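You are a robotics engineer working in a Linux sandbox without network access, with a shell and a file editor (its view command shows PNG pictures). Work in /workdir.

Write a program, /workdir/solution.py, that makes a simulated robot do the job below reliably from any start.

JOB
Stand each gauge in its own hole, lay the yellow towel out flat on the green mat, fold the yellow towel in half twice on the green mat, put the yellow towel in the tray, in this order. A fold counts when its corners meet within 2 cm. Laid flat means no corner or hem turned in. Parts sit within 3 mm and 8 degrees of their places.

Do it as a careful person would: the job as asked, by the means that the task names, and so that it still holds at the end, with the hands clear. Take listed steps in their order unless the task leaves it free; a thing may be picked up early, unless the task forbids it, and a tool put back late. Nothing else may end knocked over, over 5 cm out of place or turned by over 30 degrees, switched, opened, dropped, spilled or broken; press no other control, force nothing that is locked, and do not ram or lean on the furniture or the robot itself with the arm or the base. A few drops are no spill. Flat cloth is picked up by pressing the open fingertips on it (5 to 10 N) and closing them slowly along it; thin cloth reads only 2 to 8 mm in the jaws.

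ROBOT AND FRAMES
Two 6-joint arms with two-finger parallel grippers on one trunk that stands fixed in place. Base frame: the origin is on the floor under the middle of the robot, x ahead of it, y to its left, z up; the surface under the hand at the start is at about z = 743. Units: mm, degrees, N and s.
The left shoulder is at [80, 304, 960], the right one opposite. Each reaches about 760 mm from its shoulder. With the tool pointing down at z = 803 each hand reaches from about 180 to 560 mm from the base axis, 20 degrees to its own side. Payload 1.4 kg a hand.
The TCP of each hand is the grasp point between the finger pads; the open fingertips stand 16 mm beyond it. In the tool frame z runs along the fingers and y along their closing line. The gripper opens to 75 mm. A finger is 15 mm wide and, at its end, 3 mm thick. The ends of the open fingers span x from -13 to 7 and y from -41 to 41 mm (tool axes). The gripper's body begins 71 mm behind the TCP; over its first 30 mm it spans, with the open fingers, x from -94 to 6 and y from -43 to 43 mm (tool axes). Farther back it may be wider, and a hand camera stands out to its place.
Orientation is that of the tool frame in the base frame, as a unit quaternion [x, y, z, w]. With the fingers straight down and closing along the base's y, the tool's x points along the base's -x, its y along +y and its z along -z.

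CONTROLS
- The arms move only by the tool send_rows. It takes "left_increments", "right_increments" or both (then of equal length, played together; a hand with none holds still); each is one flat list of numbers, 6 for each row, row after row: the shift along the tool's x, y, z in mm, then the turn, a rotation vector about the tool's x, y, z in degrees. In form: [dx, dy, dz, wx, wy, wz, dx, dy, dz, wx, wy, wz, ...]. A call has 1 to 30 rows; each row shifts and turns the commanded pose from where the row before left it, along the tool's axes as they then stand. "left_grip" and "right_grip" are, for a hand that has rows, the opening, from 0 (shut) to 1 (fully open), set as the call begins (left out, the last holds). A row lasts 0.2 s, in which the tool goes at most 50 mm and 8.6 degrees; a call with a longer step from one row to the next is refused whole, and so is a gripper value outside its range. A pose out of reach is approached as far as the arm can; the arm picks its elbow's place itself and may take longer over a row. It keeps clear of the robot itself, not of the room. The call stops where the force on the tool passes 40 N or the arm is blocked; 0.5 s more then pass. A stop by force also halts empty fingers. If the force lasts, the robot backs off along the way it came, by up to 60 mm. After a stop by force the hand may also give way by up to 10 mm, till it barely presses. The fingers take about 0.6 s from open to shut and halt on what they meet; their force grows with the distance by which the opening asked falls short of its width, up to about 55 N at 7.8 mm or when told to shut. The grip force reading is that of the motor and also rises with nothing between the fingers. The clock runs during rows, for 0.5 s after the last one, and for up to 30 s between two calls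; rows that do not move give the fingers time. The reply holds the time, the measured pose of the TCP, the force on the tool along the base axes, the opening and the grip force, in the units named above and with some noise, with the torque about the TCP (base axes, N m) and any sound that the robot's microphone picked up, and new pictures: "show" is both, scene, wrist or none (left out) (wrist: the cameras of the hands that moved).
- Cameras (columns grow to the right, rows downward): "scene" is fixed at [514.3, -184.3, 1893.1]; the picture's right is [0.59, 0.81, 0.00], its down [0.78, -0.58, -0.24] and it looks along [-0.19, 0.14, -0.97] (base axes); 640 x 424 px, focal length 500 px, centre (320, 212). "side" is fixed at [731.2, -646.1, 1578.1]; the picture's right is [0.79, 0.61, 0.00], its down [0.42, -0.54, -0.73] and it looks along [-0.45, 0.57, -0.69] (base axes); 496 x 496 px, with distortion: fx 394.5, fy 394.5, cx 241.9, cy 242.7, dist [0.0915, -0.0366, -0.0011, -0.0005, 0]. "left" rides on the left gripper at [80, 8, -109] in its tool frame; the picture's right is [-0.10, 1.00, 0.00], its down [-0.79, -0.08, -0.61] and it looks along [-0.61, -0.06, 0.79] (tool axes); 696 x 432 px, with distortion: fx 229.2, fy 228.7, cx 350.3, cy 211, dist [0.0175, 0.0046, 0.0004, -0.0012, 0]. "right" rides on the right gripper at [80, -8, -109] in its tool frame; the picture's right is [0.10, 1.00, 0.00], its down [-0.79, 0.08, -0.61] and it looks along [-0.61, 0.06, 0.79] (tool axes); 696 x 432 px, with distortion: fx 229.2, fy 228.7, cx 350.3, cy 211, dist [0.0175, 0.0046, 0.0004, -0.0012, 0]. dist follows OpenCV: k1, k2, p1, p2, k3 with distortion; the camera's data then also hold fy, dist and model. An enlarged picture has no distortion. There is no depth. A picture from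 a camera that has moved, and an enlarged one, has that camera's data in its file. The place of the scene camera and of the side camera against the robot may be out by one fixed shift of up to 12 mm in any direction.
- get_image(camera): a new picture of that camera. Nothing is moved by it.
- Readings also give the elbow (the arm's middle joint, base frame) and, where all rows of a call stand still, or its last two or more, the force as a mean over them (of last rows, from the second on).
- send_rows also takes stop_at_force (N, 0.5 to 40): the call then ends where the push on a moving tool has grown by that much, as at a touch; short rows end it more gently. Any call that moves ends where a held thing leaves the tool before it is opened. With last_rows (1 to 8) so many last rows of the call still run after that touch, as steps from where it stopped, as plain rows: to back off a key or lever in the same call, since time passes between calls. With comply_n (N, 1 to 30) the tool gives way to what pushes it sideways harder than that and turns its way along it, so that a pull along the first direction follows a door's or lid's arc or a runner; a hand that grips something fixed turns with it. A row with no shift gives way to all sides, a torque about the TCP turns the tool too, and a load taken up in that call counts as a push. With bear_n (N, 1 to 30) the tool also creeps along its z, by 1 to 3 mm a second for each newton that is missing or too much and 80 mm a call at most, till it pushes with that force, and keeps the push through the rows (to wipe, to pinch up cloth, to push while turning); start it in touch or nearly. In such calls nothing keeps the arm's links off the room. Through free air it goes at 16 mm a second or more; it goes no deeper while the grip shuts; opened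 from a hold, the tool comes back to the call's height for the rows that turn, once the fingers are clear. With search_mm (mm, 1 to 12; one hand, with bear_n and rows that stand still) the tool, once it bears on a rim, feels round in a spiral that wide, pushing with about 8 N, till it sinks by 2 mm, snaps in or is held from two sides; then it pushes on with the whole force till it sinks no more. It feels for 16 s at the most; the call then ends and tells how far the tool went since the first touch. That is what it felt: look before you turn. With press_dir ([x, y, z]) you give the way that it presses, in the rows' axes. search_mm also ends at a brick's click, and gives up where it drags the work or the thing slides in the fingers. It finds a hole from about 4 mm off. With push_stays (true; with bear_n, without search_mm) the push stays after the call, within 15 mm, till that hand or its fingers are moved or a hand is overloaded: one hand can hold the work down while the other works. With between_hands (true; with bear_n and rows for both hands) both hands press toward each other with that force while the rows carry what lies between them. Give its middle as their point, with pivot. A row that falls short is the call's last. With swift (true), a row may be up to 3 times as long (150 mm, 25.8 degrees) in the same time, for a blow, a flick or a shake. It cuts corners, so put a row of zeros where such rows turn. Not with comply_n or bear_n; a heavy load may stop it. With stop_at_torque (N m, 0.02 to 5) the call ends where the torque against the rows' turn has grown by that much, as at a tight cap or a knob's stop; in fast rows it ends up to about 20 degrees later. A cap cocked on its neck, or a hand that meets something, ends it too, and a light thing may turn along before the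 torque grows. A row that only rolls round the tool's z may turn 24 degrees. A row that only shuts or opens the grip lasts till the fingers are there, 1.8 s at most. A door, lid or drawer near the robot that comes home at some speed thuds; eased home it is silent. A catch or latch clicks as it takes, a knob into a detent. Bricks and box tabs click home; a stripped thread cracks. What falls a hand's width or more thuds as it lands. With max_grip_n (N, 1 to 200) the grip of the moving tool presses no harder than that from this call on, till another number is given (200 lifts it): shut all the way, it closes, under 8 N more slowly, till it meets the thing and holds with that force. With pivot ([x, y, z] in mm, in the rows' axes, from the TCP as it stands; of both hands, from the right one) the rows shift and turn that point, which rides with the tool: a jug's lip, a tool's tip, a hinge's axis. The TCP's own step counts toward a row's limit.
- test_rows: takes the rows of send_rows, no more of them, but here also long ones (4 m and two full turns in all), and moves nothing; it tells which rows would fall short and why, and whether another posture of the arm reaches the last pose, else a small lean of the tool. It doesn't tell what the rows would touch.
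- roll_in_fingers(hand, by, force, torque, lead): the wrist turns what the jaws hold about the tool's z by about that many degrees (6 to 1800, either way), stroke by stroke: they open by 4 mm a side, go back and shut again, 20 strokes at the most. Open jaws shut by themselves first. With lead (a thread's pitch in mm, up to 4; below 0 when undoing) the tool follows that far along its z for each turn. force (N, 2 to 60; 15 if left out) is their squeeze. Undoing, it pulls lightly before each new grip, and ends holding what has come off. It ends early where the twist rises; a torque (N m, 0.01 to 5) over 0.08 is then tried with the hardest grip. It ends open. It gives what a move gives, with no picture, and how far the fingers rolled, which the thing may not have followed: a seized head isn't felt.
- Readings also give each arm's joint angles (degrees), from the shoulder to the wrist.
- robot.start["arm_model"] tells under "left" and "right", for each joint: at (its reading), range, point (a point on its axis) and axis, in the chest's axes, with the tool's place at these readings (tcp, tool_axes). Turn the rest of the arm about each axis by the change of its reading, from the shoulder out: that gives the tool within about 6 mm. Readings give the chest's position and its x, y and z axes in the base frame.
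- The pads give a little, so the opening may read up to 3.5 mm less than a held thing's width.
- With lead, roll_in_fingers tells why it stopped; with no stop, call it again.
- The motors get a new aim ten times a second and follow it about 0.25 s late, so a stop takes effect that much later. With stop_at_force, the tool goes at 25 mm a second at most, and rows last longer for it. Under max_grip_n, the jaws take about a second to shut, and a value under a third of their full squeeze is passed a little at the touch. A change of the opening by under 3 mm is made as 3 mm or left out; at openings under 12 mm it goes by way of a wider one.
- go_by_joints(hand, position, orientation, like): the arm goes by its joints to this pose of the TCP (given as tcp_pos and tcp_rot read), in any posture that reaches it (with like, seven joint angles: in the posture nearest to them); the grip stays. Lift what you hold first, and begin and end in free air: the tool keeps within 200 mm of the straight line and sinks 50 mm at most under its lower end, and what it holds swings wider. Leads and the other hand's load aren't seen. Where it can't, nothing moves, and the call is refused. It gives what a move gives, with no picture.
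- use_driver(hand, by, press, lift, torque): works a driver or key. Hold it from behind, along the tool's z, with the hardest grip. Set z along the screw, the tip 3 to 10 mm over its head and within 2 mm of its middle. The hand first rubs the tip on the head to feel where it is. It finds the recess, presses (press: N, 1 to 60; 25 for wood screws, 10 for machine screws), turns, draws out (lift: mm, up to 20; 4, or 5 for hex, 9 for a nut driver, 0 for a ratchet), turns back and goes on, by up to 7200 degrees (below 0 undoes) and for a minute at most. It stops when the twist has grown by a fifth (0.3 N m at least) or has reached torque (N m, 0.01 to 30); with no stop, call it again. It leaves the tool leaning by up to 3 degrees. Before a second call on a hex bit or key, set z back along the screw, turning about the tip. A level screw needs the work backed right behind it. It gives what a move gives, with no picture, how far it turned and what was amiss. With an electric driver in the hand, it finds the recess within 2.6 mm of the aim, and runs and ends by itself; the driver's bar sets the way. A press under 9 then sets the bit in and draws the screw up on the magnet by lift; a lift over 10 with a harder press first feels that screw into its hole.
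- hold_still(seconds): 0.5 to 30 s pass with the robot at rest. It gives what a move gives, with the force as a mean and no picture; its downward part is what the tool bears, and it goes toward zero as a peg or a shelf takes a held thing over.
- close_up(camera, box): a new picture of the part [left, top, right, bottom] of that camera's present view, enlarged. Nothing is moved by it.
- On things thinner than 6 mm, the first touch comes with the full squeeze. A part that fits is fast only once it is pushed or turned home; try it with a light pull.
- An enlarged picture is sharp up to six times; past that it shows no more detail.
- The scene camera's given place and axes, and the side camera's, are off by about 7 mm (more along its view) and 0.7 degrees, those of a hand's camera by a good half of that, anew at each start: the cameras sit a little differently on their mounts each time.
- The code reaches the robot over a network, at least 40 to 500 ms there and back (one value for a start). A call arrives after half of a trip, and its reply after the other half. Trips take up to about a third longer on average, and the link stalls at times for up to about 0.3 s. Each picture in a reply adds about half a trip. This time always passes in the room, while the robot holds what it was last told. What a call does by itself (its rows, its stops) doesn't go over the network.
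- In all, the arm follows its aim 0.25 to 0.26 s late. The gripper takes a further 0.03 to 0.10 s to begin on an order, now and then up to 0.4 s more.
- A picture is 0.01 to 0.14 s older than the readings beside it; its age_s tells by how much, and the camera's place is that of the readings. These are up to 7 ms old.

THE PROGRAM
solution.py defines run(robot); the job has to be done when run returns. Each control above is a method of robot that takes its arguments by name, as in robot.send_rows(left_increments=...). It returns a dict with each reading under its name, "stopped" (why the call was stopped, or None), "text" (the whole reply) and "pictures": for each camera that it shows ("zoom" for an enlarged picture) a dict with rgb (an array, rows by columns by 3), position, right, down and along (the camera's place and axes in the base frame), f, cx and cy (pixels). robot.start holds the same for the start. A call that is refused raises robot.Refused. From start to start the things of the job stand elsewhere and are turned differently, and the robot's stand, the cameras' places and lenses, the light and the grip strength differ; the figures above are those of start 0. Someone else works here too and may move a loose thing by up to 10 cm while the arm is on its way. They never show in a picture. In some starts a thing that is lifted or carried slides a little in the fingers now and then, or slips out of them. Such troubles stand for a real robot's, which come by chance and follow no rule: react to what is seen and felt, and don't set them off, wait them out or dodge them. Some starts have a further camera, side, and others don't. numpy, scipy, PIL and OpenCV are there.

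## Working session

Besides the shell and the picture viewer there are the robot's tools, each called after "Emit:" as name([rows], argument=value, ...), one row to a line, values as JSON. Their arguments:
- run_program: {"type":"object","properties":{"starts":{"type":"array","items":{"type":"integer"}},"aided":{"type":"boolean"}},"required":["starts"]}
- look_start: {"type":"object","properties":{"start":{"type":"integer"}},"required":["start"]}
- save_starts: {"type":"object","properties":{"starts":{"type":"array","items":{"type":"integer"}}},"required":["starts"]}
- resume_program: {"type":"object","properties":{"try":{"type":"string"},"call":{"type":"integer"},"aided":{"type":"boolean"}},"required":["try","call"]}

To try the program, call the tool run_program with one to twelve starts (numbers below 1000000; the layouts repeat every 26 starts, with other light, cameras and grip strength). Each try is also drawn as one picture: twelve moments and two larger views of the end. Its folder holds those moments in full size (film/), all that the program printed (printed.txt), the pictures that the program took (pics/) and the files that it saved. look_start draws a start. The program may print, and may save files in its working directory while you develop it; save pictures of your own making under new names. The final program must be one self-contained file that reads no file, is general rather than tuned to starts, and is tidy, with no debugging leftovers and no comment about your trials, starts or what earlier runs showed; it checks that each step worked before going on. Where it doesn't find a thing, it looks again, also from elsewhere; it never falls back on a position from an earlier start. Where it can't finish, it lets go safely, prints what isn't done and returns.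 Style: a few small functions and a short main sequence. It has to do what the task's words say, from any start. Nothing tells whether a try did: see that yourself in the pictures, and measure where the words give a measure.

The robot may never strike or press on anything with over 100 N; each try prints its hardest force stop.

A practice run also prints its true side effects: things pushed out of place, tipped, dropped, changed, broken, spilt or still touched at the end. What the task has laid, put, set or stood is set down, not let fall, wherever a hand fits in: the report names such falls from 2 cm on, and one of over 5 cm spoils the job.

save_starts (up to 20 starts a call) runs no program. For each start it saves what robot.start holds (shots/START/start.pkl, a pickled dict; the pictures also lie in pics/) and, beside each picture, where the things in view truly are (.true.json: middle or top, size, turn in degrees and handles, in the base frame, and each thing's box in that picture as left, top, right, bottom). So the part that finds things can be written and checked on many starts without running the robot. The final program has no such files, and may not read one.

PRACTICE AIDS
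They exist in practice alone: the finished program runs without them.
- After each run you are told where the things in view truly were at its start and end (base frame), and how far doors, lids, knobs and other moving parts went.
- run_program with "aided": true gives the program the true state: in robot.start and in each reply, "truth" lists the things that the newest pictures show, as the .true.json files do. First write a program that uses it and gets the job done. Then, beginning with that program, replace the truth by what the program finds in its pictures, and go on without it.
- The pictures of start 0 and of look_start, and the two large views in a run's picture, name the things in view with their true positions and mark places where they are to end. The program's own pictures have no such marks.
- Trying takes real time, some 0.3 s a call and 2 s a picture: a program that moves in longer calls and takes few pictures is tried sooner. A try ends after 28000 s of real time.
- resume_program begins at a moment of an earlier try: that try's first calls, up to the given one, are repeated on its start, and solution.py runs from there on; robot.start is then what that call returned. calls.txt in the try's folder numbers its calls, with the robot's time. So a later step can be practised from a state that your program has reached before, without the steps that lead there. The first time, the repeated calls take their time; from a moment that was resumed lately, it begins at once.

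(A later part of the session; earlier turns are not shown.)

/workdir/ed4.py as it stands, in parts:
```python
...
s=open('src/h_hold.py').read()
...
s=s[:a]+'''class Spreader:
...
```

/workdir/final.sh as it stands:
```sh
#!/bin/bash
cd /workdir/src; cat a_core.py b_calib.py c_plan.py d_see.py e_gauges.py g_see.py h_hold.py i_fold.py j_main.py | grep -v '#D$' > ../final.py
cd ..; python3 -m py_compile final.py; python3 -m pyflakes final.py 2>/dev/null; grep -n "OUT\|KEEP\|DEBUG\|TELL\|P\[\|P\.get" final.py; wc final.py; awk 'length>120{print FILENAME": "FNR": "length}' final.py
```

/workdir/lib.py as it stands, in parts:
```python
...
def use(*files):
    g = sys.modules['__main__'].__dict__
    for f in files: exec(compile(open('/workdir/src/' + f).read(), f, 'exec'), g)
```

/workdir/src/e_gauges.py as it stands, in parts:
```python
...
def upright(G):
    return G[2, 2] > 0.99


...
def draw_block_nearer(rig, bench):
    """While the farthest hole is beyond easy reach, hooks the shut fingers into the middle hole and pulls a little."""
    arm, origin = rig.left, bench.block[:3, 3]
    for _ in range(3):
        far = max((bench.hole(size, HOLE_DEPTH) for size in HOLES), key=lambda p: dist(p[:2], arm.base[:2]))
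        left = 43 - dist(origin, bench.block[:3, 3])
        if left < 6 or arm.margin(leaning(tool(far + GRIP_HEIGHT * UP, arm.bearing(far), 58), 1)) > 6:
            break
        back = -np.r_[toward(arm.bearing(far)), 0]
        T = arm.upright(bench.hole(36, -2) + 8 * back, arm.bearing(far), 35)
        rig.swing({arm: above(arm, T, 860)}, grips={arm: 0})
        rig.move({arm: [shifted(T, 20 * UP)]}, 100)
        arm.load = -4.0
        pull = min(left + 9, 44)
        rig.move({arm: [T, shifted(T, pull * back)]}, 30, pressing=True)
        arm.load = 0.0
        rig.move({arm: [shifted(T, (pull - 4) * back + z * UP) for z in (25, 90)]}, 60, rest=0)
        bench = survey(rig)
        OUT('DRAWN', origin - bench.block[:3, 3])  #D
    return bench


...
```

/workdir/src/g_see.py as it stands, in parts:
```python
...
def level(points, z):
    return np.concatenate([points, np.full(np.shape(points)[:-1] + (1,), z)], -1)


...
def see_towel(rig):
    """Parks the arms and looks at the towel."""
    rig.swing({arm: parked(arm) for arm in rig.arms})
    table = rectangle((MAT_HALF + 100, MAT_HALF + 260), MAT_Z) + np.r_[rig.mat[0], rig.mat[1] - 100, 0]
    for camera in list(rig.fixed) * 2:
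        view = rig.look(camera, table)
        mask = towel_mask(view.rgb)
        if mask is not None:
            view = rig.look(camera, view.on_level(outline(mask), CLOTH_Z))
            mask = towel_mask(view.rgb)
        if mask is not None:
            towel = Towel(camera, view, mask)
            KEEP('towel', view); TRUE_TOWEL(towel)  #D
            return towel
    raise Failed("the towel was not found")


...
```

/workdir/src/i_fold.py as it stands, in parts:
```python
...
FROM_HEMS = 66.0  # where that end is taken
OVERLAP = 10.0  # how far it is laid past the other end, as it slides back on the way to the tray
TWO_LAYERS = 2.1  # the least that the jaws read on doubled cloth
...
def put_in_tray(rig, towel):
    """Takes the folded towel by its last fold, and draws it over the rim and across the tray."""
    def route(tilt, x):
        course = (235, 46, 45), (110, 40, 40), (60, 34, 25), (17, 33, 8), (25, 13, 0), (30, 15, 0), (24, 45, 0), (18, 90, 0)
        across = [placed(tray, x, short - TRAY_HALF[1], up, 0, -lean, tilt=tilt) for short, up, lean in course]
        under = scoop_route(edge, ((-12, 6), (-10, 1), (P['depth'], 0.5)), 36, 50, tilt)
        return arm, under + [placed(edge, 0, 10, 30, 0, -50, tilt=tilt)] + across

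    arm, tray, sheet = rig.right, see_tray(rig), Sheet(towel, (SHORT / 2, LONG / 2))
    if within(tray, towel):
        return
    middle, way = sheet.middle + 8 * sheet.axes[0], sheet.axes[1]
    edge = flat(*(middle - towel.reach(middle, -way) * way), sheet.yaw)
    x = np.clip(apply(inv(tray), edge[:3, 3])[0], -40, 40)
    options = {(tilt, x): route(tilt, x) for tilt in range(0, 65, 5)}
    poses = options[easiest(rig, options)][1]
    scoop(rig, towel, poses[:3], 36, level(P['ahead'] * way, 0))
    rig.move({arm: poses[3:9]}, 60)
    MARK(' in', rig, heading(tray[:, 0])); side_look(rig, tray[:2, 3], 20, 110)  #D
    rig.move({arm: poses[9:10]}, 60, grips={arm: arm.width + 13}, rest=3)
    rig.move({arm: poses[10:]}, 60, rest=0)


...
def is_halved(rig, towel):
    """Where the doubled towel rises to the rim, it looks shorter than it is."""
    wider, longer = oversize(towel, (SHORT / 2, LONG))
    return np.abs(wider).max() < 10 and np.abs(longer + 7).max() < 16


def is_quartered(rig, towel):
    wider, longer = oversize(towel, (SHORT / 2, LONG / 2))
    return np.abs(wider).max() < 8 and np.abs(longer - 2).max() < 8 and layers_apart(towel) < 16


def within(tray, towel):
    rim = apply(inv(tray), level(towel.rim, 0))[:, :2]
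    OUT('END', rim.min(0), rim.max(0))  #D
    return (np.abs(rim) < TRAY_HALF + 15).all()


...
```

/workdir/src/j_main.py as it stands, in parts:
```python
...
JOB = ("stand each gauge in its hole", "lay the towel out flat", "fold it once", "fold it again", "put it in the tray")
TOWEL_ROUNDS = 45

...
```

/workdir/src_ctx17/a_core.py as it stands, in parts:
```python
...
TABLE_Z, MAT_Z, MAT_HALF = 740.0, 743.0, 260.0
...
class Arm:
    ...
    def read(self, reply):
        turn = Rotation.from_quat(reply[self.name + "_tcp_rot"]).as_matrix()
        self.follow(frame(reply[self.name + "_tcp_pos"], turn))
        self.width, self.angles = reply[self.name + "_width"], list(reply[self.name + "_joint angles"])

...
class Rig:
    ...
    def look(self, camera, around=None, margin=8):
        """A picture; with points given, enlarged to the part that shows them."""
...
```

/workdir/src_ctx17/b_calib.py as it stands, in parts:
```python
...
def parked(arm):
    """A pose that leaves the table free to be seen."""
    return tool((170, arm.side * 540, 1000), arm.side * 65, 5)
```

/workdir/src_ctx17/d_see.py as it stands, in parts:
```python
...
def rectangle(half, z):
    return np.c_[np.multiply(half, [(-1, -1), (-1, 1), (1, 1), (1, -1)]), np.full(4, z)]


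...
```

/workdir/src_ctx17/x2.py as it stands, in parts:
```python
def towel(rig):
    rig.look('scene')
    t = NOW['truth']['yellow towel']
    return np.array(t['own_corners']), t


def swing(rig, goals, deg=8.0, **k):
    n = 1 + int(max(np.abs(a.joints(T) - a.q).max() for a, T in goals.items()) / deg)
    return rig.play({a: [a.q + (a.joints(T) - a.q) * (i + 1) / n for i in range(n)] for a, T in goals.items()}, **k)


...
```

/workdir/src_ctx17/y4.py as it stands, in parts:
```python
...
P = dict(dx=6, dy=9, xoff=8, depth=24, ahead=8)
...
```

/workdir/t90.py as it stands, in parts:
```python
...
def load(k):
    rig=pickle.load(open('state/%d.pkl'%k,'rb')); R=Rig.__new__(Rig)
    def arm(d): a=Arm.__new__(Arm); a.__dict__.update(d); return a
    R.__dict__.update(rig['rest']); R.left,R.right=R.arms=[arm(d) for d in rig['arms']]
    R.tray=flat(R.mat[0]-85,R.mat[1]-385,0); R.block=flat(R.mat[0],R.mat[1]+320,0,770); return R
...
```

```bash
cd /workdir && sed -n 139,147p runs/127_start21/out.txt | cut -c1-250; ls runs/127_start9; sed -n 334,344p runs/127_start9/calls.txt | cut -c1-260; cat src/c_plan.py; grep -n "def parked" -A8 src/*.py | head -20; grep -n "def SHEET" -A8 src/y*.py src/dev.py
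```

```text
[393 838s]  shut [43.8] [1.0]
[393 838s]  width 1.0 1.58
[394 842s]  over 1.0 5.24
[394 842s]    ([9, 127, 2, 3], [1, 8, 0, 0])
[398 848s]  wiped ([3, 7, 9, 2], [1, 1, 0, 0])
[401 851s] TOWEL 0.97 0.97 [[602, -276, 745], [328, -281, 745], [316, 92, 744], [587, 108, 744]] [274, 373, 271, 384]
[401 851s]  sheet [460 -91] 1 short [9 6 6 8] blunt [4 5 2 5] off -8 0 true in [8 7 6 6] z [1 1 0 0]
[401 851s] TURN ['c3:12', 'c0:11'] ([3, 7, 9, 2], [1, 1, 0, 0])
[409 869s]  shut [43.8, 43.8] [2.4, 2.1]
calls.txt
film
film.png
log.pkl
moves.pkl
out.txt
pics
printed.txt
solution.py
334 847.1 s close_up
335 854.1 s send_rows
336 854.5 s get_image
337 856.7 s send_rows
338 858.2 s send_rows
339 859.7 s send_rows
340 861.2 s send_rows
341 862.9 s send_rows
342 864.2 s send_rows
343 865.3 s go_by_joints
344 866.8 s send_rows


# ---------------------------------------------------------------- the block and the gauges

HOLES = {40: (-48, 25), 36: (2, 25), 32: (50, 25), 28: (-58, -24), 24: (-17, -24), 20: (22, -24), 16: (59, -24)}
BLOCK_HALF, BLOCK_TOP, HOLE_DEPTH = np.array([80.0, 53.0]), 770.0, 18.0
GAUGE_HEIGHT, STEEL_HEIGHT, HANDLE_RADIUS, GRIP_HEIGHT = 62.0, 23.0, 7.5, 52.0
src/b_calib.py:130:def parked(arm):
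src/b_calib.py-131-    """A pose that leaves the table free to be seen."""
src/b_calib.py-132-    return tool((170, arm.side * 540, 1000), arm.side * 65, 5)
src/y4.py:15:def SHEET(sheet):
src/y4.py-16-    C = TC(); more = ''
src/y4.py-17-    if C is not None:
src/y4.py-18-        near = [C[dist(C[:, :2], c).argmin()] for c in sheet.corners]
src/y4.py-19-        more = 'true in %s z %s' % (np.array([int((c - n[:2]) @ o) for c, n, o in zip(sheet.corners, near, sheet.outward)]), np.array([int(n[2] - 744) for n in near]))
src/y4.py-20-    OUT(' sheet', sheet.middle.astype(int), int(sheet.yaw), 'short', sheet.short.astype(int), 'blunt', sheet.blunt.astype(int), 'off', int(sheet.off.min()), int(sheet.off.max()), more)
src/y4.py-21-def MEET():
src/y4.py-22-    C = TC()
src/y4.py-23-    if C is None: return ''
```

```bash
cd /workdir && cat src/y0.py; python3 - <<'E'
import pickle,numpy as np
np.set_printoptions(precision=1,suppress=True,linewidth=200)
m=pickle.load(open('runs/127_start9/moves.pkl','rb'))
print(type(m),len(m)); print(m[0] if isinstance(m,list) else list(m)[:5])
l=pickle.load(open('runs/127_start9/log.pkl','rb'))
print(type(l),len(l))
E
sed -n 1,84p src/dev.py
```

```text
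NAMES = dict(zip('sixteen twenty twenty-four twenty-eight thirty-two thirty-six forty'.split(), range(16, 41, 4)))
def tg(size): return ([t for n, t in NOW['truth'].items() if 'gauge' in n and NAMES[n.split()[0]] == size] + [None])[0]
def truth_block():
    b = NOW['truth']['oak block']
    return flat(*b['centre'][:2], b['yaw'], 770)
def OUT(*a):
    print('[%s]' % NOW.get('t'), *[round(float(x), 2) if isinstance(x, (float, np.floating)) else x for x in a], file=open('out.txt', 'a'))
def tfoot(s):
    t = tg(s); return np.r_[t['centre'][:2], t['centre'][2] - 31]
def TRUE_BLOCK(B):
    if 'oak block' not in NOW['truth']: return ''
    T = truth_block(); return 'err %s %.1f' % (B[:3, 3] - T[:3, 3], wrap(heading(B[:, 0]) - heading(T[:, 0])))
def TRUE_GAUGE(size, G):
    if not tg(size): return ''
    return 'err %s tilt %s' % (apply(G, 31 * UP) - tg(size)['centre'], tg(size)['tilt'])
def TRUE_BOTH(size, B, G, arm):
    ax = rot(z=90 - heading(arm.pose[:, 1])); s = 'foot %s lean %s' % (ax @ (G[:3, 3] - apply(B, np.r_[HOLES[size], 0])), np.degrees(ax @ G[:3, 2])[:2])
    if not tg(size): return s
    tr = np.array(tg(size)['centre']) - apply(truth_block(), np.r_[HOLES[size], 0]) - G[:3, 2] * 31
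    return s + ' true %s tilt %s' % (ax @ tr, tg(size)['tilt'])
def TRUE_DEPTH(size):
    return 801 - tg(size)['centre'][2] if tg(size) else ''
BACK = 3; ROUNDS = 7
<class 'list'> 0


import pickle, time
np.set_printoptions(precision=1, suppress=True, linewidth=200)
LOG = []
NOW = {}
def DEBUG(*a):
    print('[%s]' % NOW.get('t'), *[round(float(x), 2) if isinstance(x, (float, np.floating)) else x for x in a], flush=True)
class Spy:
    def __init__(s, robot):
        s.r = robot; s.start = robot.start; s.Refused = robot.Refused; s.n = 0; s.t0 = time.time()
        NOW['truth'] = {t['name']: t for t in robot.start.get('truth') or []}
    def __getattr__(s, name):
        def f(**k):
            r = getattr(s.r, name)(**k); s.n += 1
            if 'time' in r: NOW['reply'] = r
            NOW['t'] = '%d %.0fs' % (s.n, NOW.get('reply', {}).get('time', 0))
            NOW['truth'].update({t['name']: t for t in r.get('truth') or []})
            if r.get('stopped'): DEBUG('STOPPED', r['stopped'])
            for key in r:
                if 'sound' in key or 'heard' in key: DEBUG('NOTE', key, r[key])
            return r
        return f
def KEEP(tag, *things):
    LOG.append((tag, NOW.get('t'), things, dict(NOW.get('truth', {}))))
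def DUMP():
    def plain(o):
        if isinstance(o, View):
            d = dict(o.__dict__); d['rgb'] = cv2.imencode('.jpg', o.rgb, [cv2.IMWRITE_JPEG_QUALITY, 97, cv2.IMWRITE_JPEG_SAMPLING_FACTOR, cv2.IMWRITE_JPEG_SAMPLING_FACTOR_444])[1]; d['_view'] = 1; return d
        if isinstance(o, (tuple, list)): return [plain(x) for x in o]
        return o
    pickle.dump(plain(LOG), open('log.pkl', 'wb')); pickle.dump(MOVES, open('moves.pkl', 'wb'))
def LOAD(run):
    def back(o):
        if isinstance(o, dict) and '_view' in o:
            v = View.__new__(View); v.__dict__.update(o); v.rgb = cv2.imdecode(o['rgb'], 1); return v
        if isinstance(o, list): return [back(x) for x in o]
        return o
    return back(pickle.load(open(run + '/log.pkl', 'rb')))
import contextlib
@contextlib.contextmanager
def TELL(tag):
    try: yield
    except Exception as e:
        import traceback
        OUT(tag, type(e).__name__, str(e)[:70], [(f.name, f.lineno) for f in traceback.extract_tb(e.__traceback__)][2:5])
        if not isinstance(e, Failed): DEBUG('ODD', repr(e)[:100], [(f.name, f.lineno) for f in traceback.extract_tb(e.__traceback__)][-3:])
        raise
job = globals().get('run')
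def run(robot):
    spy = Spy(robot)
    try: main(spy)
    except Exception as e:
        import traceback; print('CRASH', repr(e)[:150], [(f.name, f.lineno) for f in traceback.extract_tb(e.__traceback__)][-3:])
    finally:
        DUMP(); print('real', round(time.time() - spy.t0), 'cpu', round(time.process_time()))
def START():
    import os, re
    return int(re.search(r'start(\d+)', os.getcwd()).group(1))
def RIG(robot):
    """a calibrated rig, from the saved state when resuming"""
    import os
    f = '/workdir/state/%d.pkl' % START()
    if robot.start['time'] > 0.5 and os.path.exists(f):
        rig = pickle.load(open(f, 'rb'))
        R = Rig.__new__(Rig); R.robot = robot
        def view(d): v = View.__new__(View); v.__dict__.update(d); return v
        def arm(d): a = Arm.__new__(Arm); a.__dict__.update(d); a.read(robot.start); a.command = None; a.load = 0.0; a.sag = a.sag * 0; return a
        R.__dict__.update(rig['rest']); R.plain = {k: view(d) for k, d in rig['plain'].items()}
        R.left, R.right = R.arms = [arm(d) for d in rig['arms']]
        return R
    if robot.start['time'] > 0.5:
        now = robot.start; robot.start = pickle.load(open('/workdir/shots/%d/start.pkl' % START(), 'rb'))
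        R = Rig(robot); [a.read(now) for a in R.arms]
    else: R = Rig(robot)
    calibrate(R); SAVE(R)
    return R
def SAVE(R):
  with suppress(Exception):
    rest = {k: v for k, v in R.__dict__.items() if k not in ('robot', 'left', 'right', 'arms', 'plain')}
    pickle.dump(dict(rest=rest, plain={k: v.__dict__ for k, v in R.plain.items()}, arms=[a.__dict__ for a in R.arms]), open('/workdir/state/%d.pkl' % START(), 'wb'))
MOVES = []
def DEBUG_MOVE(arm, path, rest, pressing):
    if rest and not pressing: MOVES.append((arm.name, np.array(path), arm.q, arm.usual.copy(), (arm.forward(arm.q) - arm.forward(path[-1]))[:3, 3], arm.command, arm.run.copy()))Traceback (most recent call last):
  File "<stdin>", line 4, in <module>
IndexError: list index out of range
```

```bash
cd /workdir && nproc && for r in 127 128; do for d in runs/${r}_start*; do echo "$d $(grep -h '^real' $d/printed.txt) sim $(tail -1 $d/calls.txt | cut -d' ' -f1-2)"; done; done; for r in $(seq 60 126); do n=$(ls -d runs/${r}_start* runs/0${r}_start* 2>/dev/null | wc -l); if [ $n -ge 1 ] && [ $n -le 4 ]; then for d in $(ls -d runs/${r}_start* runs/0${r}_start* 2>/dev/null); do echo "$n $d $(grep -h '^real' $d/printed.txt) sim $(head -1 $d/calls.txt | cut -d' ' -f1-2) $(tail -1 $d/calls.txt | cut -d' ' -f1-2)"; done; fi; done | tail -20
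```

```text
2
runs/127_start1 real 2182 cpu 18 sim 417 941.1
runs/127_start10 real 1963 cpu 15 sim 395 903.4
runs/127_start11 real 2169 cpu 17 sim 392 949.1
runs/127_start14 real 2031 cpu 15 sim 392 927.6
runs/127_start15 real 2310 cpu 19 sim 457 1044.3
runs/127_start17 real 1978 cpu 50 sim 499 928.0
runs/127_start18 real 2502 cpu 19 sim 395 962.9
runs/127_start20 real 1707 cpu 61 sim 480 918.7
runs/127_start21 real 2188 cpu 19 sim 443 949.1
runs/127_start25 real 2317 cpu 18 sim 406 987.2
runs/127_start4 real 1947 cpu 16 sim 419 913.2
runs/127_start9 real 2081 cpu 16 sim 366 915.4
runs/128_start13 real 867 cpu 8 sim 168 397.6
runs/128_start14 real 943 cpu 8 sim 179 402.5
runs/128_start18 real 861 cpu 7 sim 167 390.4
runs/128_start19 real 958 cpu 9 sim 187 419.8
runs/128_start20 real 754 cpu 7 sim 161 347.1
runs/128_start21 real 934 cpu 9 sim 197 413.4
runs/128_start24 real 823 cpu 7 sim 179 395.4
runs/128_start25 real 895 cpu 8 sim 166 393.8
runs/128_start4 real 760 cpu 6 sim 151 328.7
runs/128_start5 real 1016 cpu 9 sim 189 420.2
runs/128_start8 real 847 cpu 8 sim 177 373.5
runs/128_start9 real 843 cpu 7 sim 164 395.9
1 runs/102_start8 real 58 cpu 1 sim 1 0.8 119 229.4
1 runs/103_start8 real 179 cpu 3 sim 1 0.8 126 251.3
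1 runs/104_start8 real 0 cpu 1 sim 1 0.8 80 161.7
1 runs/105_start8 real 239 cpu 3 sim 1 0.8 126 254.4
1 runs/106_start8 real 145 cpu 2 sim 1 0.8 123 227.8
1 runs/107_start8 real 226 cpu 3 sim 1 0.8 146 267.6
1 runs/108_start8 real 202 cpu 2 sim 1 0.8 129 246.7
1 runs/109_start8 real 202 cpu 3 sim 1 0.8 144 275.3
1 runs/110_start8 real 212 cpu 3 sim 1 0.8 126 254.2
1 runs/111_start8 real 115 cpu 2 sim 1 0.8 149 290.8
1 runs/112_start8 real 95 cpu 2 sim 1 0.8 149 290.7
1 runs/113_start5 real 335 cpu 4 sim 1 0.9 133 277.7
1 runs/115_start8 real 616 cpu 4 sim 1 0.8 241 448.6
1 runs/116_start5 real 338 cpu 3 sim 1 0.9 166 336.6
1 runs/117_start5 real 375 cpu 3 sim 1 0.9 163 324.1
1 runs/119_start20 real 170 cpu 2 sim 1 0.9 131 278.4
1 runs/120_start20 real 233 cpu 2 sim 1 0.9 217 416.9
1 runs/121_start19 real 70 cpu 2 sim 1 0.8 129 261.1
1 runs/122_start20 real 520 cpu 6 sim 1 0.9 237 504.3
1 runs/123_start20 real 519 cpu 5 sim 1 0.9 190 420.3
```

```bash
cd /workdir && grep -h "FOLDED\|truly\|apart\|END\|DONE\|TROUBLE" runs/127_start*/out.txt | cut -c1-150 | head -150
```

```text
[46 84s] TROUBLE Failed stopped in row 7 (right hand): the held thing left the tool; the comma [('work', 1834), ('lay_anew', 1858), ('lay_by_two', 172
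[340 775s] DONE FLAT
[359 830s] FOLDED (138.0, 396.0) [ 3.1 -0.1  3.4  0.8] 16
[359 830s]  truly max 375 [[0, 0, 0], [0, 0, 6], [3, -374, 25], [2, -367, 29]] [402 -19] 
[359 830s] DONE fold 1
[376 867s] FOLDED (138.0, 198.0) [ 3.6 -0.4  9.5  6.6] 14
[376 867s]  truly max 20 [[0, 0, 0], [0, 0, 3], [0, 18, 0], [-1, 19, 4]] [415 -63] 
[376 867s]  apart 2.76 1.49
[376 867s] DONE fold 2
[377 867s] END [-89.4 210.7] [ 94.3 438.1]
[394 903s] FOLDED (138.0, 198.0) [ 2.2  4.4 -3.1 -1.7] 0
[394 903s]  truly max 7 [[0, 0, 1], [0, 0, 3], [3, 3, 1], [3, 4, 7]] [ 457 -393] 
[394 903s]  apart 4.56 0.98
[395 903s] END [ -46.4 -113.3] [97. 84.]
[395 903s] DONE tray
[96 215s] TROUBLE Failed stopped in row 4 (left hand): the held thing left the tool; the comman [('work', 1834), ('lay_anew', 1858), ('lay_by_two', 17
[268 640s] DONE FLAT
[288 698s] FOLDED (138.0, 396.0) [ 5.1 -0.8 -6.8 -1.8] 15
[288 698s]  truly max 381 [[0, 0, 0], [0, 0, 3], [9, -377, 27], [7, -380, 30]] [396  33] 
[288 698s] DONE fold 1
[305 738s] FOLDED (138.0, 198.0) [ 7.8  9.9 -6.1  3.9] 16
[305 738s]  truly max 14 [[1, -1, 0], [-1, 1, 1], [-2, -4, 9], [-5, -1, 13]] [406  -9] 
[357 865s] TROUBLE Failed stopped in row 3 (left hand): the held thing left the tool; the comman [('work', 1830), ('turn_over', 1769), ('stretch', 169
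[161 367s] DONE FLAT
[181 424s] FOLDED (138.0, 396.0) [11.2  3.1  4.4 15.2] 15
[181 424s]  truly max 379 [[-1, 1, 1], [1, -1, 2], [2, -377, 28], [1, -375, 34]] [403  31] 
[419 952s] DONE FLAT
[440 1008s] FOLDED (138.0, 396.0) [ -7.    1.6 -13.8  -5.1] 16
[440 1008s]  truly max 384 [[-1, 1, 0], [1, -1, 0], [-26, -364, 12], [-2, -381, 29]] [442 -21] 
[440 1008s] DONE fold 1
[457 1044s] FOLDED (138.0, 198.0) [19.  -4.3 -7.2 16. ] 14
[457 1044s]  truly max 152 [[-6, 15, 0], [6, -15, 0], [-30, 27, 0], [51, -100, 0]] [448 -49] 
[141 212s] GTROUBLE Failed gauge 36 would not go into its hole [('move_gauges', 1245), ('move_gauge', 1207)]
[371 644s] DONE FLAT
[392 698s] FOLDED (138.0, 396.0) [-2.8  1.1 -9.   4.5] 15
[392 698s]  truly max 376 [[-1, 0, 6], [1, 0, 9], [6, -375, 30], [3, -371, 34]] [405  79] 
[392 698s] DONE fold 1
[409 734s] FOLDED (138.0, 198.0) [3.3 0.7 7.1 6.4] 12
[409 734s]  truly max 17 [[0, 0, 2], [0, 0, 3], [1, 17, 0], [3, 16, 3]] [416  42] 
[409 734s]  apart 2.19 1.43
[409 734s] DONE fold 2
[410 734s] END [-87.4 217. ] [ 89.4 443.4]
[427 769s] FOLDED (138.0, 198.0) [2.3 4.2 4.2 4.1] 0
[427 769s]  truly max 8 [[0, 0, 1], [0, 0, 3], [4, 3, 4], [6, 3, 5]] [ 457 -302] 
[427 769s]  apart 3.38 0.13
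[428 769s] END [ -48.9 -118.8] [96.2 85.4]
[89 193s] DONE FLAT
[110 254s] FOLDED (138.0, 396.0) [-12.4   3.2 -16.3  -6.1] 16
[110 254s]  truly max 385 [[-2, 1, 8], [2, -1, 9], [-1, -376, 29], [1, -383, 33]] [439  27] 
[390 953s] TROUBLE Failed the fingers missed the towel [('work', 1834), ('lay_anew', 1853), ('pinch', 1558)]
[167 288s] GTROUBLE Failed stopped in row 5 (left hand): the held thing left the tool; the comman [('move_gauges', 1245), ('move_gauge', 1197), ('take
[168 352s] DONE FLAT
[188 404s] FOLDED (138.0, 396.0) [ -3.8  -1.5  -9.1 -13.1] 16
[188 404s]  truly max 380 [[-1, 0, 0], [1, 0, 14], [2, -377, 28], [2, -378, 35]] [399  29] 
[188 404s] DONE fold 1
[206 440s] FOLDED (138.0, 198.0) [ 1.7  5.5  2.3 -2. ] 14
[206 440s]  truly max 14 [[-2, 0, 0], [2, 0, 2], [4, 10, 1], [4, 7, 10]] [408   0] 
[206 440s]  apart 1.76 2.3
[206 440s] DONE fold 2
[207 440s] END [-146.3  227.8] [ 38.  448.9]
[224 474s] FOLDED (138.0, 198.0) [ 2.2  4.4 -4.8 -9.2] -2
[224 474s]  truly max 12 [[0, 0, 1], [0, 0, 3], [4, 2, 5], [4, -1, 12]] [ 466 -357] 
[224 474s]  apart 3.2 2.1
[225 474s] END [ -96.1 -105.9] [54.3 88.7]
[225 474s] DONE tray
[37 69s] TROUBLE Failed stopped in row 4 (right hand): the held thing left the tool; the comma [('work', 1834), ('lay_anew', 1858), ('lay_by_two', 172
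[131 303s] DONE FLAT
[152 364s] FOLDED (138.0, 396.0) [ -4.3  -0.9 -10.2  -5. ] 15
[152 364s]  truly max 378 [[-1, 0, 6], [1, 0, 8], [5, -377, 28], [6, -377, 32]] [403  79] 
[152 364s] DONE fold 1
[169 404s] FOLDED (138.0, 198.0) [ 3.5  3.2 -0.5  4.2] 16
[169 404s]  truly max 15 [[0, 0, 0], [0, 0, 2], [1, 15, 0], [5, 7, 9]] [408  48] 
[169 404s]  apart 7.05 0.58
[169 404s] DONE fold 2
[170 404s] END [-93.9 219.5] [ 94.  447.3]
[187 445s] FOLDED (138.0, 198.0) [0.6 6.7 0.3 4.1] 0
[187 445s]  truly max 26 [[0, 0, 1], [0, 0, 3], [0, 5, 5], [13, -15, 11]] [ 471 -296] 
[187 445s]  apart 23.93 0.17
[147 314s] DONE FLAT
[168 368s] FOLDED (138.0, 396.0) [ 2.9 -0.2 -3.9 -2.5] 15
[168 368s]  truly max 379 [[0, 0, 2], [0, 0, 4], [4, -377, 31], [3, -372, 36]] [445  33] 
[168 368s] DONE fold 1
[186 406s] FOLDED (138.0, 198.0) [5.  6.2 3.1 1. ] 13
[186 406s]  truly max 14 [[0, 0, 0], [0, 0, 2], [9, -5, 1], [8, -3, 10]] [451   0] 
[186 406s]  apart 6.27 2.06
[186 406s] DONE fold 2
[187 406s] END [-148.7  212.7] [ 36.7 435.4]
[204 439s] FOLDED (138.0, 198.0) [4.4 4.  3.4 2.2] -1
[204 439s]  truly max 13 [[-1, 0, 1], [1, 0, 3], [6, -4, 3], [6, -4, 11]] [ 504 -351] 
[204 439s]  apart 5.44 1.78
[205 439s] END [-109.2 -116.1] [41.2 89. ]
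[205 439s] DONE tray
[302 760s] DONE FLAT
[323 822s] FOLDED (138.0, 396.0) [ 0.   0.2 -7.6 -8.6] 15
[323 822s]  truly max 384 [[0, 4, 0], [0, -4, 12], [1, -376, 29], [0, -377, 32]] [403  29] 
[323 822s] DONE fold 1
[341 863s] TROUBLE Failed stopped in row 5 (right hand): the force on the tool passed its limit  [('see_towel', 1402), ('swing', 453), ('play', 412)]
[348 874s] FOLDED (138.0, 198.0) [ 3.5  7.7  5.2 -4.2] 13
[348 874s]  truly max 18 [[-1, 3, 0], [1, -3, 5], [10, 11, 2], [4, 13, 13]] [420 -20] 
[348 874s]  apart 6.25 0.58
[348 874s] DONE fold 2
[349 874s] END [-134.7  209. ] [ 48.4 431.2]
[366 914s] FOLDED (138.0, 198.0) [-2.1  1.3 -1.9 -0. ] -3
[366 914s]  truly max 22 [[0, 0, 1], [0, 0, 5], [0, 11, 7], [-1, -8, 17]] [ 486 -358] 
[366 914s]  apart 20.02 7.64
```

```bash
cd /workdir && cp -r src src_ctx18 && cat ed1.py | head -12 && python3 - <<'E'
def sub(f,a,b):
    f='/workdir/src/'+f; s=open(f).read(); assert s.count(a)==1,(f,a,s.count(a)); open(f,'w').write(s.replace(a,b))
sub('e_gauges.py','left = 43 - dist','left = 38 - dist')
sub('i_fold.py','OVERLAP = 10.0','OVERLAP = 7.0')
sub('i_fold.py','np.abs(wider).max() < 10 and np.abs(longer + 7).max() < 16','np.abs(wider).max() < 14 and np.abs(longer + 4).max() < 22')
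sub('i_fold.py','np.abs(wider).max() < 8 and np.abs(longer - 2).max() < 8 and','np.abs(wider).max() < 11.5 and np.abs(longer + 1.5).max() < 10.5 and')
sub('i_fold.py','TRAY_HALF + 15','TRAY_HALF + 22')
sub('i_fold.py','(17, 33, 8), (25, 13, 0), (30, 15, 0), (24, 45, 0), (18, 90, 0)','(23, 33, 8), (30, 13, 0), (33, 15, 0), (26, 45, 0), (18, 90, 0)')
sub('i_fold.py',"(P['depth'], 0.5)","(20, 0.5)")
sub('i_fold.py',"level(P['ahead'] * way, 0)","level(-3 * way, 0)")
sub('j_main.py','TOWEL_ROUNDS = 45','TOWEL_ROUNDS = 80')
sub('g_see.py','''    """Parks the arms and looks at the towel."""
    rig.swing({arm: parked(arm) for arm in rig.arms})
    table = rectangle((MAT_HALF + 100, MAT_HALF + 260), MAT_Z) + np.r_[rig.mat[0], rig.mat[1] - 100, 0]
    for camera in list(rig.fixed) * 2:
        view = rig.look(camera, table)
''','''    """Parks the arms and looks at the towel: with the fixed cameras, or failing that with the left hand's."""
    rig.swing({arm: parked(arm) for arm in rig.arms})
    table = rectangle((MAT_HALF + 100, MAT_HALF + 260), MAT_Z) + np.r_[rig.mat[0], rig.mat[1] - 100, 0]
    for camera in list(rig.fixed) * 2 + ["left"]:
        if camera == "left":
            rig.swing({rig.left: rig.left.upright((280, 100, 1020), -20)})
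        view = rig.look(camera, table)
''')
E
diff <(sed -n '/def put_in_tray/,/^def oversize/p' src_ctx17/i_fold.py) <(sed -n '/def put_in_tray/,/^def oversize/p' src/i_fold.py); ./final.sh; cat src/b_calib.py
```

```text
def sub(f, a, b, n=1):
    s = open('src/' + f).read()
    assert s.count(a) >= 1, (f, a)
    assert n == 0 or s.count(a) == n, (f, a, s.count(a))
    open('src/' + f, 'w').write(s.replace(a, b))
4c4
<         course = (235, 46, 45), (110, 40, 40), (60, 34, 25), (22, 33, 8), (26, 13, 0), (30, 15, 0), (24, 45, 0), (18, 90, 0)
---
>         course = (235, 46, 45), (110, 40, 40), (60, 34, 25), (23, 33, 8), (30, 13, 0), (33, 15, 0), (26, 45, 0), (18, 90, 0)
6c6
<         under = scoop_route(edge, ((-12, 6), (-10, 1), (24, 0.5)), 36, 50, tilt)
---
>         under = scoop_route(edge, ((-12, 6), (-10, 1), (20, 0.5)), 36, 50, tilt)
17c17
<     scoop(rig, towel, poses[:3], 36, level(8 * way, 0))
---
>     scoop(rig, towel, poses[:3], 36, level(-3 * way, 0))
186:SHOULDER_OUT, UPPER_ARM, FOREARM, WRIST_DROP, ELBOW_STRAIGHT = 20.0, 264.0, 252.3, 74.0, 13.76
234:        out = SHOULDER_OUT + UPPER_ARM * np.sin(a) + FOREARM * np.sin(b) - WRIST_DROP * np.sin(c)
243:        out = np.hypot(*wrist[:2]) - SHOULDER_OUT + WRIST_DROP * np.sin(pitch)
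1447:    elbow = arm.base + np.r_[(SHOULDER_OUT + UPPER_ARM * toward(q[1])[1]) * toward(q[0]), UPPER_ARM * toward(q[1])[0]]
 2064 13384 99187 final.py
final.py: 720: 127
final.py: 774: 121
final.py: 796: 126
final.py: 900: 129
final.py: 965: 122
final.py: 1028: 121
final.py: 1126: 122
final.py: 1601: 124
final.py: 1705: 121
final.py: 1900: 121
final.py: 1931: 125
final.py: 1932: 131
final.py: 1944: 133
final.py: 1964: 124
final.py: 1995: 122


# ---------------------------------------------------------------- calibration

FINGERTIPS = np.array([[5.0, 39.8, 15.3], [5.0, -39.8, 15.3]])
USUAL_ERRORS = np.array([0.5, 0.5, 0.5, 2.5, 2, 2, 15, 15, 15, 3, 3, 4, 0.25, 0.25, 0.25])
STATIONS = ((400, 210, 960, -35, 15), (520, 160, 910, -35, 35), (440, 240, 930, -95, 5), (340, 170, 950, -75, 0),
            (300, 230, 980, 10, 0))


def mat_border(view):
    """Rays to the points where the mat's green meets the bare table."""
    c = Colours(view.rgb)
    parts = blobs(c.green, 400)
    if not parts:
        return np.zeros((0, 3))
    green = np.any(parts, axis=0)
    smooth = cv2.GaussianBlur(green.astype(np.float32), (0, 0), 2.5)
    points = np.argwhere(green & ~ndimage.binary_erosion(green))[::3, ::-1].astype(float)
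    normals = -unit(np.stack([sample(g, points) for g in np.gradient(smooth)[::-1]], -1))
    points, _ = find_edges(c.greenness, points, normals, 2)
    beyond = points + 5 * normals
    bare = (sample(c.light, beyond) > 0.9 * sample(c.light, points - 5 * normals)) & (sample(c.warmth, beyond) < 0.04)
    return view.rays(points[bare & view.shows(beyond, 3)])


def border_errors(rays, camera, mat):
    """By what angle, in thousandths, each ray passes the edge of the mat nearest to it."""
    T = inv(flat(*mat)) @ camera
    eye, rays = T[:3, 3], rays @ T[:3, :3].T
    hits = eye + rays * ((MAT_Z - eye[2]) / np.minimum(rays[:, 2], -1e-3))[:, None]
    out = np.eye(3)[np.abs(hits[:, :2]).argmax(1)] * np.sign(hits)
    edge = out * MAT_HALF + np.where(out @ eye > MAT_HALF, TABLE_Z, MAT_Z)[:, None] * UP
    return 1000 * (unit(np.cross(edge - eye, np.cross(UP, out))) * rays).sum(1)


def robust_fit(errors, x, scales):
    for scale in scales:
        x = least_squares(errors, x, loss="cauchy", f_scale=scale, max_nfev=15).x
    return x


def rough_mat(view):
    parts = blobs(Colours(view.rgb).green, 300)
    if not parts:
        raise Failed("the green mat is not in view")
    points = np.vstack([view.on_level(outline(part), MAT_Z)[:, :2] for part in parts])
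    points = points[dist(points, np.median(points, axis=0)) < 3 * MAT_HALF]
    (x, y), _, angle = cv2.minAreaRect(points.astype(np.float32))
    return np.array([x, y, (angle + 45) % 90 - 45])


def cameras_over_mat(views, mat):
    """From the mat's edges, for each view of one camera: its pose in the mat's frame, and the weights of its parts."""
    def errors_of(view):
        rays = mat_border(view)
        return lambda x: np.r_[border_errors(rays, view.read @ twist(x), mat), x[:3] / 30, x[3:] / 6]

    fits = [errors_of(view) for view in views]
    usual = np.median([robust_fit(errors, np.zeros(6), (100, 30)) for errors in fits], axis=0)
    for view, errors in zip(views, fits):
        fit = least_squares(errors, robust_fit(errors, usual, (25, 8)), loss="cauchy", f_scale=1.5)
        spread = 2 * np.linalg.inv(fit.jac.T @ fit.jac) + np.diag([1, 1, 1, 0.04, 0.04, 0.04])
        sound = len(fit.fun) > 60 and np.mean(np.abs(fit.fun) < 3) > 0.8 and dist(fit.x[:3], usual[:3]) < 60
        yield inv(flat(*mat)) @ view.read @ twist(fit.x), np.linalg.cholesky(np.linalg.inv(spread)).T * sound


def fingertip_pixels(views, mount):
    """The ends of the open fingers: they alone stay dark in all the pictures of a hand's camera."""
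    light = np.max([Colours(view.rgb, 0.5).light for view in views], axis=0)
    tips = []
    for u, v in views[0].pixels(FINGERTIPS, mount).astype(int):
        patch = cv2.resize(light[v - 24:v + 30, u - 22:u + 22], None, fx=4, fy=4, interpolation=cv2.INTER_CUBIC)
        dark = patch < (np.percentile(patch, 5) + np.percentile(patch[:100], 12)) / 2
        points = np.argwhere(blobs(dark, 1)[0])[:, ::-1]
        top = points[:, 1].min()
        tips.append((np.array([points[points[:, 1] < top + 8, 0].mean(), top]) - 1.5) / 4 + [u - 22, v - 24])
    return np.array(tips)


def fit_arms(arms, views, mat):
    """The errors of both arms and the place of the mat that best explain what the hand cameras saw."""
    seen = {arm: [(view.q, *found) for view, found in zip(views[arm], cameras_over_mat(views[arm], mat))]
            for arm in arms}
    tips = {arm: fingertip_pixels(views[arm], arm.mount) for arm in arms}

    def arm_errors(arm, x, mat):
        each = []
        for q, pose, weights in seen[arm]:
            off = inv(flat(*mat) @ pose) @ arm.true_camera(q, x)
            each.append(weights @ np.r_[off[:3, 3], rotvec(off[:3, :3])])
        fingers = views[arm][0].pixels(FINGERTIPS, arm.mount @ twist(x[9:])) - tips[arm]
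        ahead = tool(np.r_[arm.base[:2] + [330, 0], 850])
        drift = arm.true_pose(arm.solve(ahead), x)[:3, 3] - ahead[:3, 3]
        return np.r_[np.concatenate(each), fingers.ravel() / 0.4, drift / 5, x / USUAL_ERRORS]

    def errors(x):
        return np.concatenate([arm_errors(arm, x[15 * k:15 * k + 15], x[30:]) for k, arm in enumerate(arms)])

    x = robust_fit(errors, np.r_[np.zeros(30), mat], (50, 10, 2))
    DEBUG('calib', x[30:], np.sqrt(np.mean(errors(x) ** 2)), *[sum(w.any() for _, _, w in seen[a]) for a in arms])  #D
    if min(sum(weights.any() for _, _, weights in seen[arm]) for arm in arms) < 3:
        raise Failed("the hand cameras can't make out the edges of the mat")
    return x[:30].reshape(2, 15), x[30:]


def calibrate(rig):
    """Finds the mat, and from views of its edges how the arms and cameras truly stand."""
    mat = rough_mat(rig.plain["scene"])
    views = {arm: [] for arm in rig.arms}
    for x, y, z, yaw, tilt in STATIONS:
        rig.swing({arm: tool((x, mat[1] + arm.side * y, z), arm.side * yaw, tilt) for arm in rig.arms},
                  rest=4, grips=dict.fromkeys(rig.arms, 75))
        for arm in rig.arms:
            views[arm].append(rig.look(arm.name))
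    (rig.left.errors, rig.right.errors), rig.mat = fit_arms(rig.arms, views, mat)
    rig.swing({arm: parked(arm) for arm in rig.arms})
    for camera in rig.fixed:
        view = rig.look(camera)
        rays = mat_border(view)

        def errors(x):
            return np.r_[border_errors(rays, view.read @ twist(x), rig.mat), x[:3] / 8, x[3:] / 0.6]

        x = robust_fit(errors, np.zeros(6), (40, 10, 2))
        rig.fixed[camera] = view.read @ twist(x)
        if np.median(np.abs(errors(x))) > 0.5: DEBUG(camera, x, np.median(np.abs(errors(x))), len(rays))  #D


def parked(arm):
    """A pose that leaves the table free to be seen."""
    return tool((170, arm.side * 540, 1000), arm.side * 65, 5)
```

```bash
cd /workdir && python3 - <<'E'
from ed1 import sub
E
python3 - <<'E'
def sub(f,a,b):
    f='/workdir/src/'+f; s=open(f).read(); assert s.count(a)==1,(f,a,s.count(a)); open(f,'w').write(s.replace(a,b))
sub('i_fold.py','''        course = (235, 46, 45), (110, 40, 40), (60, 34, 25), (23, 33, 8), (30, 13, 0), (33, 15, 0), (26, 45, 0), (18, 90, 0)
''','''        course = ((235, 46, 45), (110, 40, 40), (60, 34, 25), (20, 33, 8), (28, 13, 0),
                  (32, 15, 0), (25, 45, 0), (18, 90, 0))
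''')
E
./final.sh >/dev/null; awk 'length>120{print FNR": "$0}' final.py; cat src/d_see.py
```

```text
720:     top = view.from_above(np.nan_to_num(np.clip(field, 0.45, 1.1) - 0.7).astype(np.float32), around, reach + 110, BLOCK_TOP, 2)
774:     return np.array([max(cv2.matchTemplate(top, label, cv2.TM_CCOEFF_NORMED).max() for top in tops) for label in labels])
796:         things = [(flat(0, 0, 0), (2000, 2000), 0, TABLE_Z - 5), (self.block, BLOCK_HALF, 0, BLOCK_TOP), BEAM[:2] + (10, 892)]
900:         fits.append(max((fit_gauge(view, some, (4, 4, 4, 10, 10), bench.handles()) for some in guesses), key=lambda fit: fit[1]))
965:     worths = [min(room(arm, T, things), room(arm, also(T), things)) - np.abs(arm.joints(T)[4:]).sum() / 80 for T in poses]
1028:             options.append((min(worth, plan_aside(rig, bench, size, inv(T) @ G, places)[0]) if worth > -3 else worth, T))
1126:     hiding = finger_bodies(arm) + [steel_body(G, other) for other, G in bench.others(size) + [(size, arm.pose @ arm.held)]
1601:     long = max(0.75 * near(span, LONG - 20), plain * near(length, LONG - 15)) * (7.5 if spread or clean.min() > -1 else 5.5)
1705:     options = [(min(corner.worth, 2) + ease / 4, arm, T) for (arm, corner), some in poses.items() for ease, T, _ in some]
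1900:     return [placed(edge, 0, y, up + tilt / 10, 0, -lean, tilt=tilt) @ frame((0, opening / 2 + 3, 0)) for y, up in course]
1931:         course = (-300, 150, -0.5), (-208, 150, 0), (-165, 125, 0.4), (-100, 55, 0.75), (-depth - 30, 25, 1), (-depth, 10, 1)
1932:         poses = [placed(corner, -FROM_HEMS - 2, y, up, -max(share, 0) * aside, share * lean, tilt=tilt) for y, up, share in course]
1944:     wall = crossing((inner + (towel.reach(inner, out) - FROM_HEMS) * out, way), (apply(tray, (0, TRAY_HALF[1], 0))[:2], tray[:2, 0]))
1996:     top, rim = grid[blobs(ndimage.binary_opening(even, np.ones((7, 7))), 1)[0]], (towel.rim - sheet.middle) @ sheet.axes.T


def circle(radius, z, centre=(0, 0)):
    return np.c_[centre + radius * toward(np.arange(0, 360, 12)).T, np.full(30, z)]


def column(p, radius, low, high):
    return np.vstack([circle(radius, z, p[:2]) for z in (low, high)])


def rectangle(half, z):
    return np.c_[np.multiply(half, [(-1, -1), (-1, 1), (1, 1), (1, -1)]), np.full(4, z)]


def edge_points(loop, step):
    """Points along a closed loop, each with the loop's direction there."""
    edges = [(a, b, 1 + int(dist(a, b) / step)) for a, b in zip(loop, np.roll(loop, -1, axis=0))]
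    return np.array([np.r_[a + (b - a) * (k + 0.5) / n, unit(b - a)] for a, b, n in edges for k in range(n)])


BLOCK = np.vstack([rectangle(BLOCK_HALF, 0), rectangle(BLOCK_HALF, TABLE_Z - BLOCK_TOP)])
HANDLE = np.vstack([circle(7.37, 28.1), circle(7.37, 61), circle(6.4, 61.9)])
NECK = column((0, 0), 4.9, STEEL_HEIGHT, 30)


def silhouette(view, T, points):
    """The corners of a convex body's outline in this view, in order."""
    return points[cv2.convexHull(view.pixels(apply(T, points)).astype(np.float32), returnPoints=False).ravel()]


def covered(view, bodies):
    """The mask of where these convex bodies appear."""
    mask = np.zeros(view.rgb.shape[:2], np.uint8)
    for points in bodies:
        if (apply(inv(view.pose), points)[:, 2] > 5).all():
            cv2.fillConvexPoly(mask, np.int32(view.pixels(silhouette(view, frame(), points))), 1)
    return mask > 0


def finger_bodies(arm):
    corners = [(x, arm.width / 2 + y, z) for y in (-1, 5) for x, z in ((-14, 18), (9, 18))]
    corners += [(x, arm.width / 2 + y, -71) for y in (-1, 32) for x in (-60, 10)]
    return [apply(arm.pose, np.multiply(corners, (1, side, 1))) for side in (1, -1)]


def handle_body(G):
    return apply(G, column((0, 0), HANDLE_RADIUS + 2.5, STEEL_HEIGHT - 3, GAUGE_HEIGHT + 3))


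def steel_body(G, size):
    return apply(G, column((0, 0), size / 2 + 2.5, 0 if G[2, 3] > BLOCK_TOP - 9 else 15, STEEL_HEIGHT + 2))


def block_edges(view, T):
    """The outline of the block, and the rims of its holes or of the gauges that stand in them."""
    edges = [edge_points(silhouette(view, T, BLOCK), 4)]
    for size, at in HOLES.items():
        handle = view.pixels(apply(T, column(at, 4, 16, 34)))
        filled = np.mean(sample(view.rgb[..., 0], handle) > 2.0 * sample(view.rgb[..., 1], handle)) > 0.7
        edges.append(edge_points(circle(size / 2, 5, at) if filled else circle(size / 2 + 0.55, 0, at), 3))
    return np.vstack(edges)


def handle_edges(view, T):
    """The outline of a gauge's red handle and neck, as seen in this view."""
    loops = [silhouette(view, T, part) for part in (HANDLE, NECK)]
    edges = []
    for loop, other in zip(loops, loops[::-1]):
        own, other = edge_points(loop, 1.5), view.pixels(apply(T, other)).astype(np.float32)
        edges += [edge for edge, pixel in zip(own, view.pixels(apply(T, own[:, :3])))
                  if cv2.pointPolygonTest(other, tuple(pixel), False) < 0]
    return np.array(edges)


def fit_edges(view, field, T, edges_of, freedom, reaches, within, pivot=np.zeros(3)):
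    """Moves a model till its edges lie where the field falls. Gives its pose and the share of edges within so many mm.

    The freedom is how far it may shift, how far it may turn about the pivot, and how far the edges may be blurred."""
    def pose(x):
        return T @ frame(pivot) @ twist(x) @ frame(-pivot)

    def gaps(x):
        return ((view.pixels(apply(pose(x), edges[good, :3])) - found[good]) * normals[good]).sum(1) / scale - x[6]

    def errors(x):
        off = gaps(x) / max(0.15 * reach, 0.3 / scale)
        return np.r_[np.sign(off) * np.sqrt(np.log1p(off ** 2) / 2), x / freedom]

    x, scale = np.zeros(7), view.f / dist(view.eye, apply(T, pivot))
    for reach in reaches:
        edges = edges_of(view, pose(x))
        pixels = view.pixels(apply(pose(x), edges[:, :3]))
        normals = unit(view.pixels(apply(pose(x), edges[:, :3] + 0.1 * edges[:, 3:])) - pixels)[:, ::-1] * [1, -1]
        found, fall = find_edges(field, pixels, normals, max(reach * scale, 1.5))
        shown = view.shows(pixels, 3) & np.isfinite(fall)
        good = shown & (fall > 0.07)
        x = least_squares(errors, x, max_nfev=12, x_scale=freedom).x
    return pose(x), np.sum(np.abs(gaps(x)) < max(within, 0.6 / scale)) / max(shown.sum(), 0.25 * len(edges))


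def oak_field(view, around, hiding=()):
    """About 1 on the block's top, less in its holes and beside it, and unknown behind what hides it."""
    r, g, b = cv2.GaussianBlur(view.rgb.astype(np.float32), (0, 0), 0.8).transpose(2, 0, 1)
    field = np.clip(np.minimum(r - b, 3 * (g - b)), 0, None) * (g - b < 0.25 * (r + g + b))
    colours = Colours(view.rgb)
    near = view.from_above(field * colours.oak, around, 130, BLOCK_TOP, 3)
    hidden = covered(view, hiding) | ndimage.binary_dilation(ndimage.binary_fill_holes(colours.red), iterations=2)
    return np.where(hidden, np.nan, field / (np.percentile(near[near > 5], 75) if (near > 5).any() else 255))


def fit_block(view, T, hiding=()):
    field = oak_field(view, T[:2, 3], hiding)
    return fit_edges(view, field, T, block_edges, (5, 5, 1, 0.4, 0.4, 1, 0.05), (8, 5, 3, 1.5, 1), 1)


def search_block(view, around, reach, yaws, hiding=()):
    """Tries the pattern of the block's top at every place within reach, then fits the best."""
    field = oak_field(view, around, hiding)
    top = view.from_above(np.nan_to_num(np.clip(field, 0.45, 1.1) - 0.7).astype(np.float32), around, reach + 110, BLOCK_TOP, 2)
    grid = np.dstack(np.meshgrid(*[np.arange(-110, 110, 2)] * 2))
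    pattern = (np.abs(grid) < BLOCK_HALF).all(-1).astype(np.float32)
    for size, at in HOLES.items():
        pattern[dist(grid, at) < size / 2] = -0.5
    pattern -= cv2.GaussianBlur(pattern, (0, 0), 3.5)
    options = []
    for yaw in yaws:
        turned = cv2.warpAffine(pattern, cv2.getRotationMatrix2D((55, 55), -float(yaw), 1), (110, 110))
        _, score, _, at = cv2.minMaxLoc(cv2.matchTemplate(top, turned, cv2.TM_CCORR))
        options.append((score, *(around[:2] + np.multiply(at, 2) - reach), yaw))
    best = flat(*max(options)[1:], BLOCK_TOP)
    return fit_edges(view, field, best, block_edges, (5, 5, 0.4, 0.2, 0.2, 3, 0.05), (8, 5, 3, 1.5, 1), 1)


def red_field(view, hiding=()):
    r, g, b = cv2.GaussianBlur(view.rgb.astype(np.float32), (0, 0), 0.6).transpose(2, 0, 1)
    return np.where(covered(view, hiding), np.nan, np.clip((r - 1.35 * g) / (r + g + b + 30) / 0.2, 0, 1))


def fit_gauge(view, guesses, freedom, hiding=(), blur=0.03):
    """Fits the red handle, from the guess that suits the picture best."""
    def redness(T, points):
        return np.nan_to_num(sample(field, view.pixels(apply(T, points))), nan=0.4).mean()

    field = red_field(view, hiding)
    inside = np.vstack([circle(5, z)[::5] for z in (31, 40, 50, 59)])
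    around = np.vstack([circle(5, 67)[::5], circle(14, 34)[::3], circle(14, 56)[::3], circle(3, 17)[::5]])
    T = max(guesses, key=lambda T: 2 * redness(T, inside) - redness(T, around))
    fits = [fit_edges(view, field, T @ frame(slid * UP), handle_edges, np.r_[freedom, 0.01, blur], (4, 2, 1, 0.7),
                      0.25, GRIP_HEIGHT * UP) for slid in (0, 5, -5)]
    return max(fits, key=lambda fit: fit[1])


# The strokes of the digits: points on a grid that is 6 wide and 9 high.
DIGITS = {"0": "30 11 03 06 18 39 58 66 63 51 30", "1": "02 30 39 09 69", "2": "02 11 30 51 62 54 17 09 69",
          "3": "02 11 30 51 62 53 34 55 67 58 39 18 07", "4": "59 50 40 06 07 67",
          "6": "51 30 11 03 06 18 39 58 66 54 34 05", "8": "34 13 02 11 30 51 62 53 15 07 18 39 58 67 55 34"}


def label(size):
    """The number on a gauge's top, five pixels to the millimetre."""
    image = np.zeros((350, 480), np.float32)
    for left, digit in zip((74, 278), str(size)):
        points = np.array([[int(c) for c in point] for point in DIGITS[digit].split()])
        cv2.polylines(image, [np.int32(points * (21.5, 23) + (left, 72))], False, 1, 44)
    return cv2.GaussianBlur(cv2.resize(image, (48, 35), interpolation=cv2.INTER_AREA), (0, 0), 0.9)


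def read_number(view, G):
    """How well each size matches the number on this gauge."""
    grid = np.dstack(np.meshgrid(np.arange(-7, 7, 0.2), np.arange(6, -6, -0.2), GAUGE_HEIGHT))
    green, labels = view.rgb[..., 1].astype(np.float32), [label(size) for size in HOLES]
    tops = [sample(green, view.pixels(apply(G @ flat(0, 0, yaw), grid))) for yaw in range(0, 360, 6)]
    return np.array([max(cv2.matchTemplate(top, label, cv2.TM_CCOEFF_NORMED).max() for top in tops) for label in labels])
```

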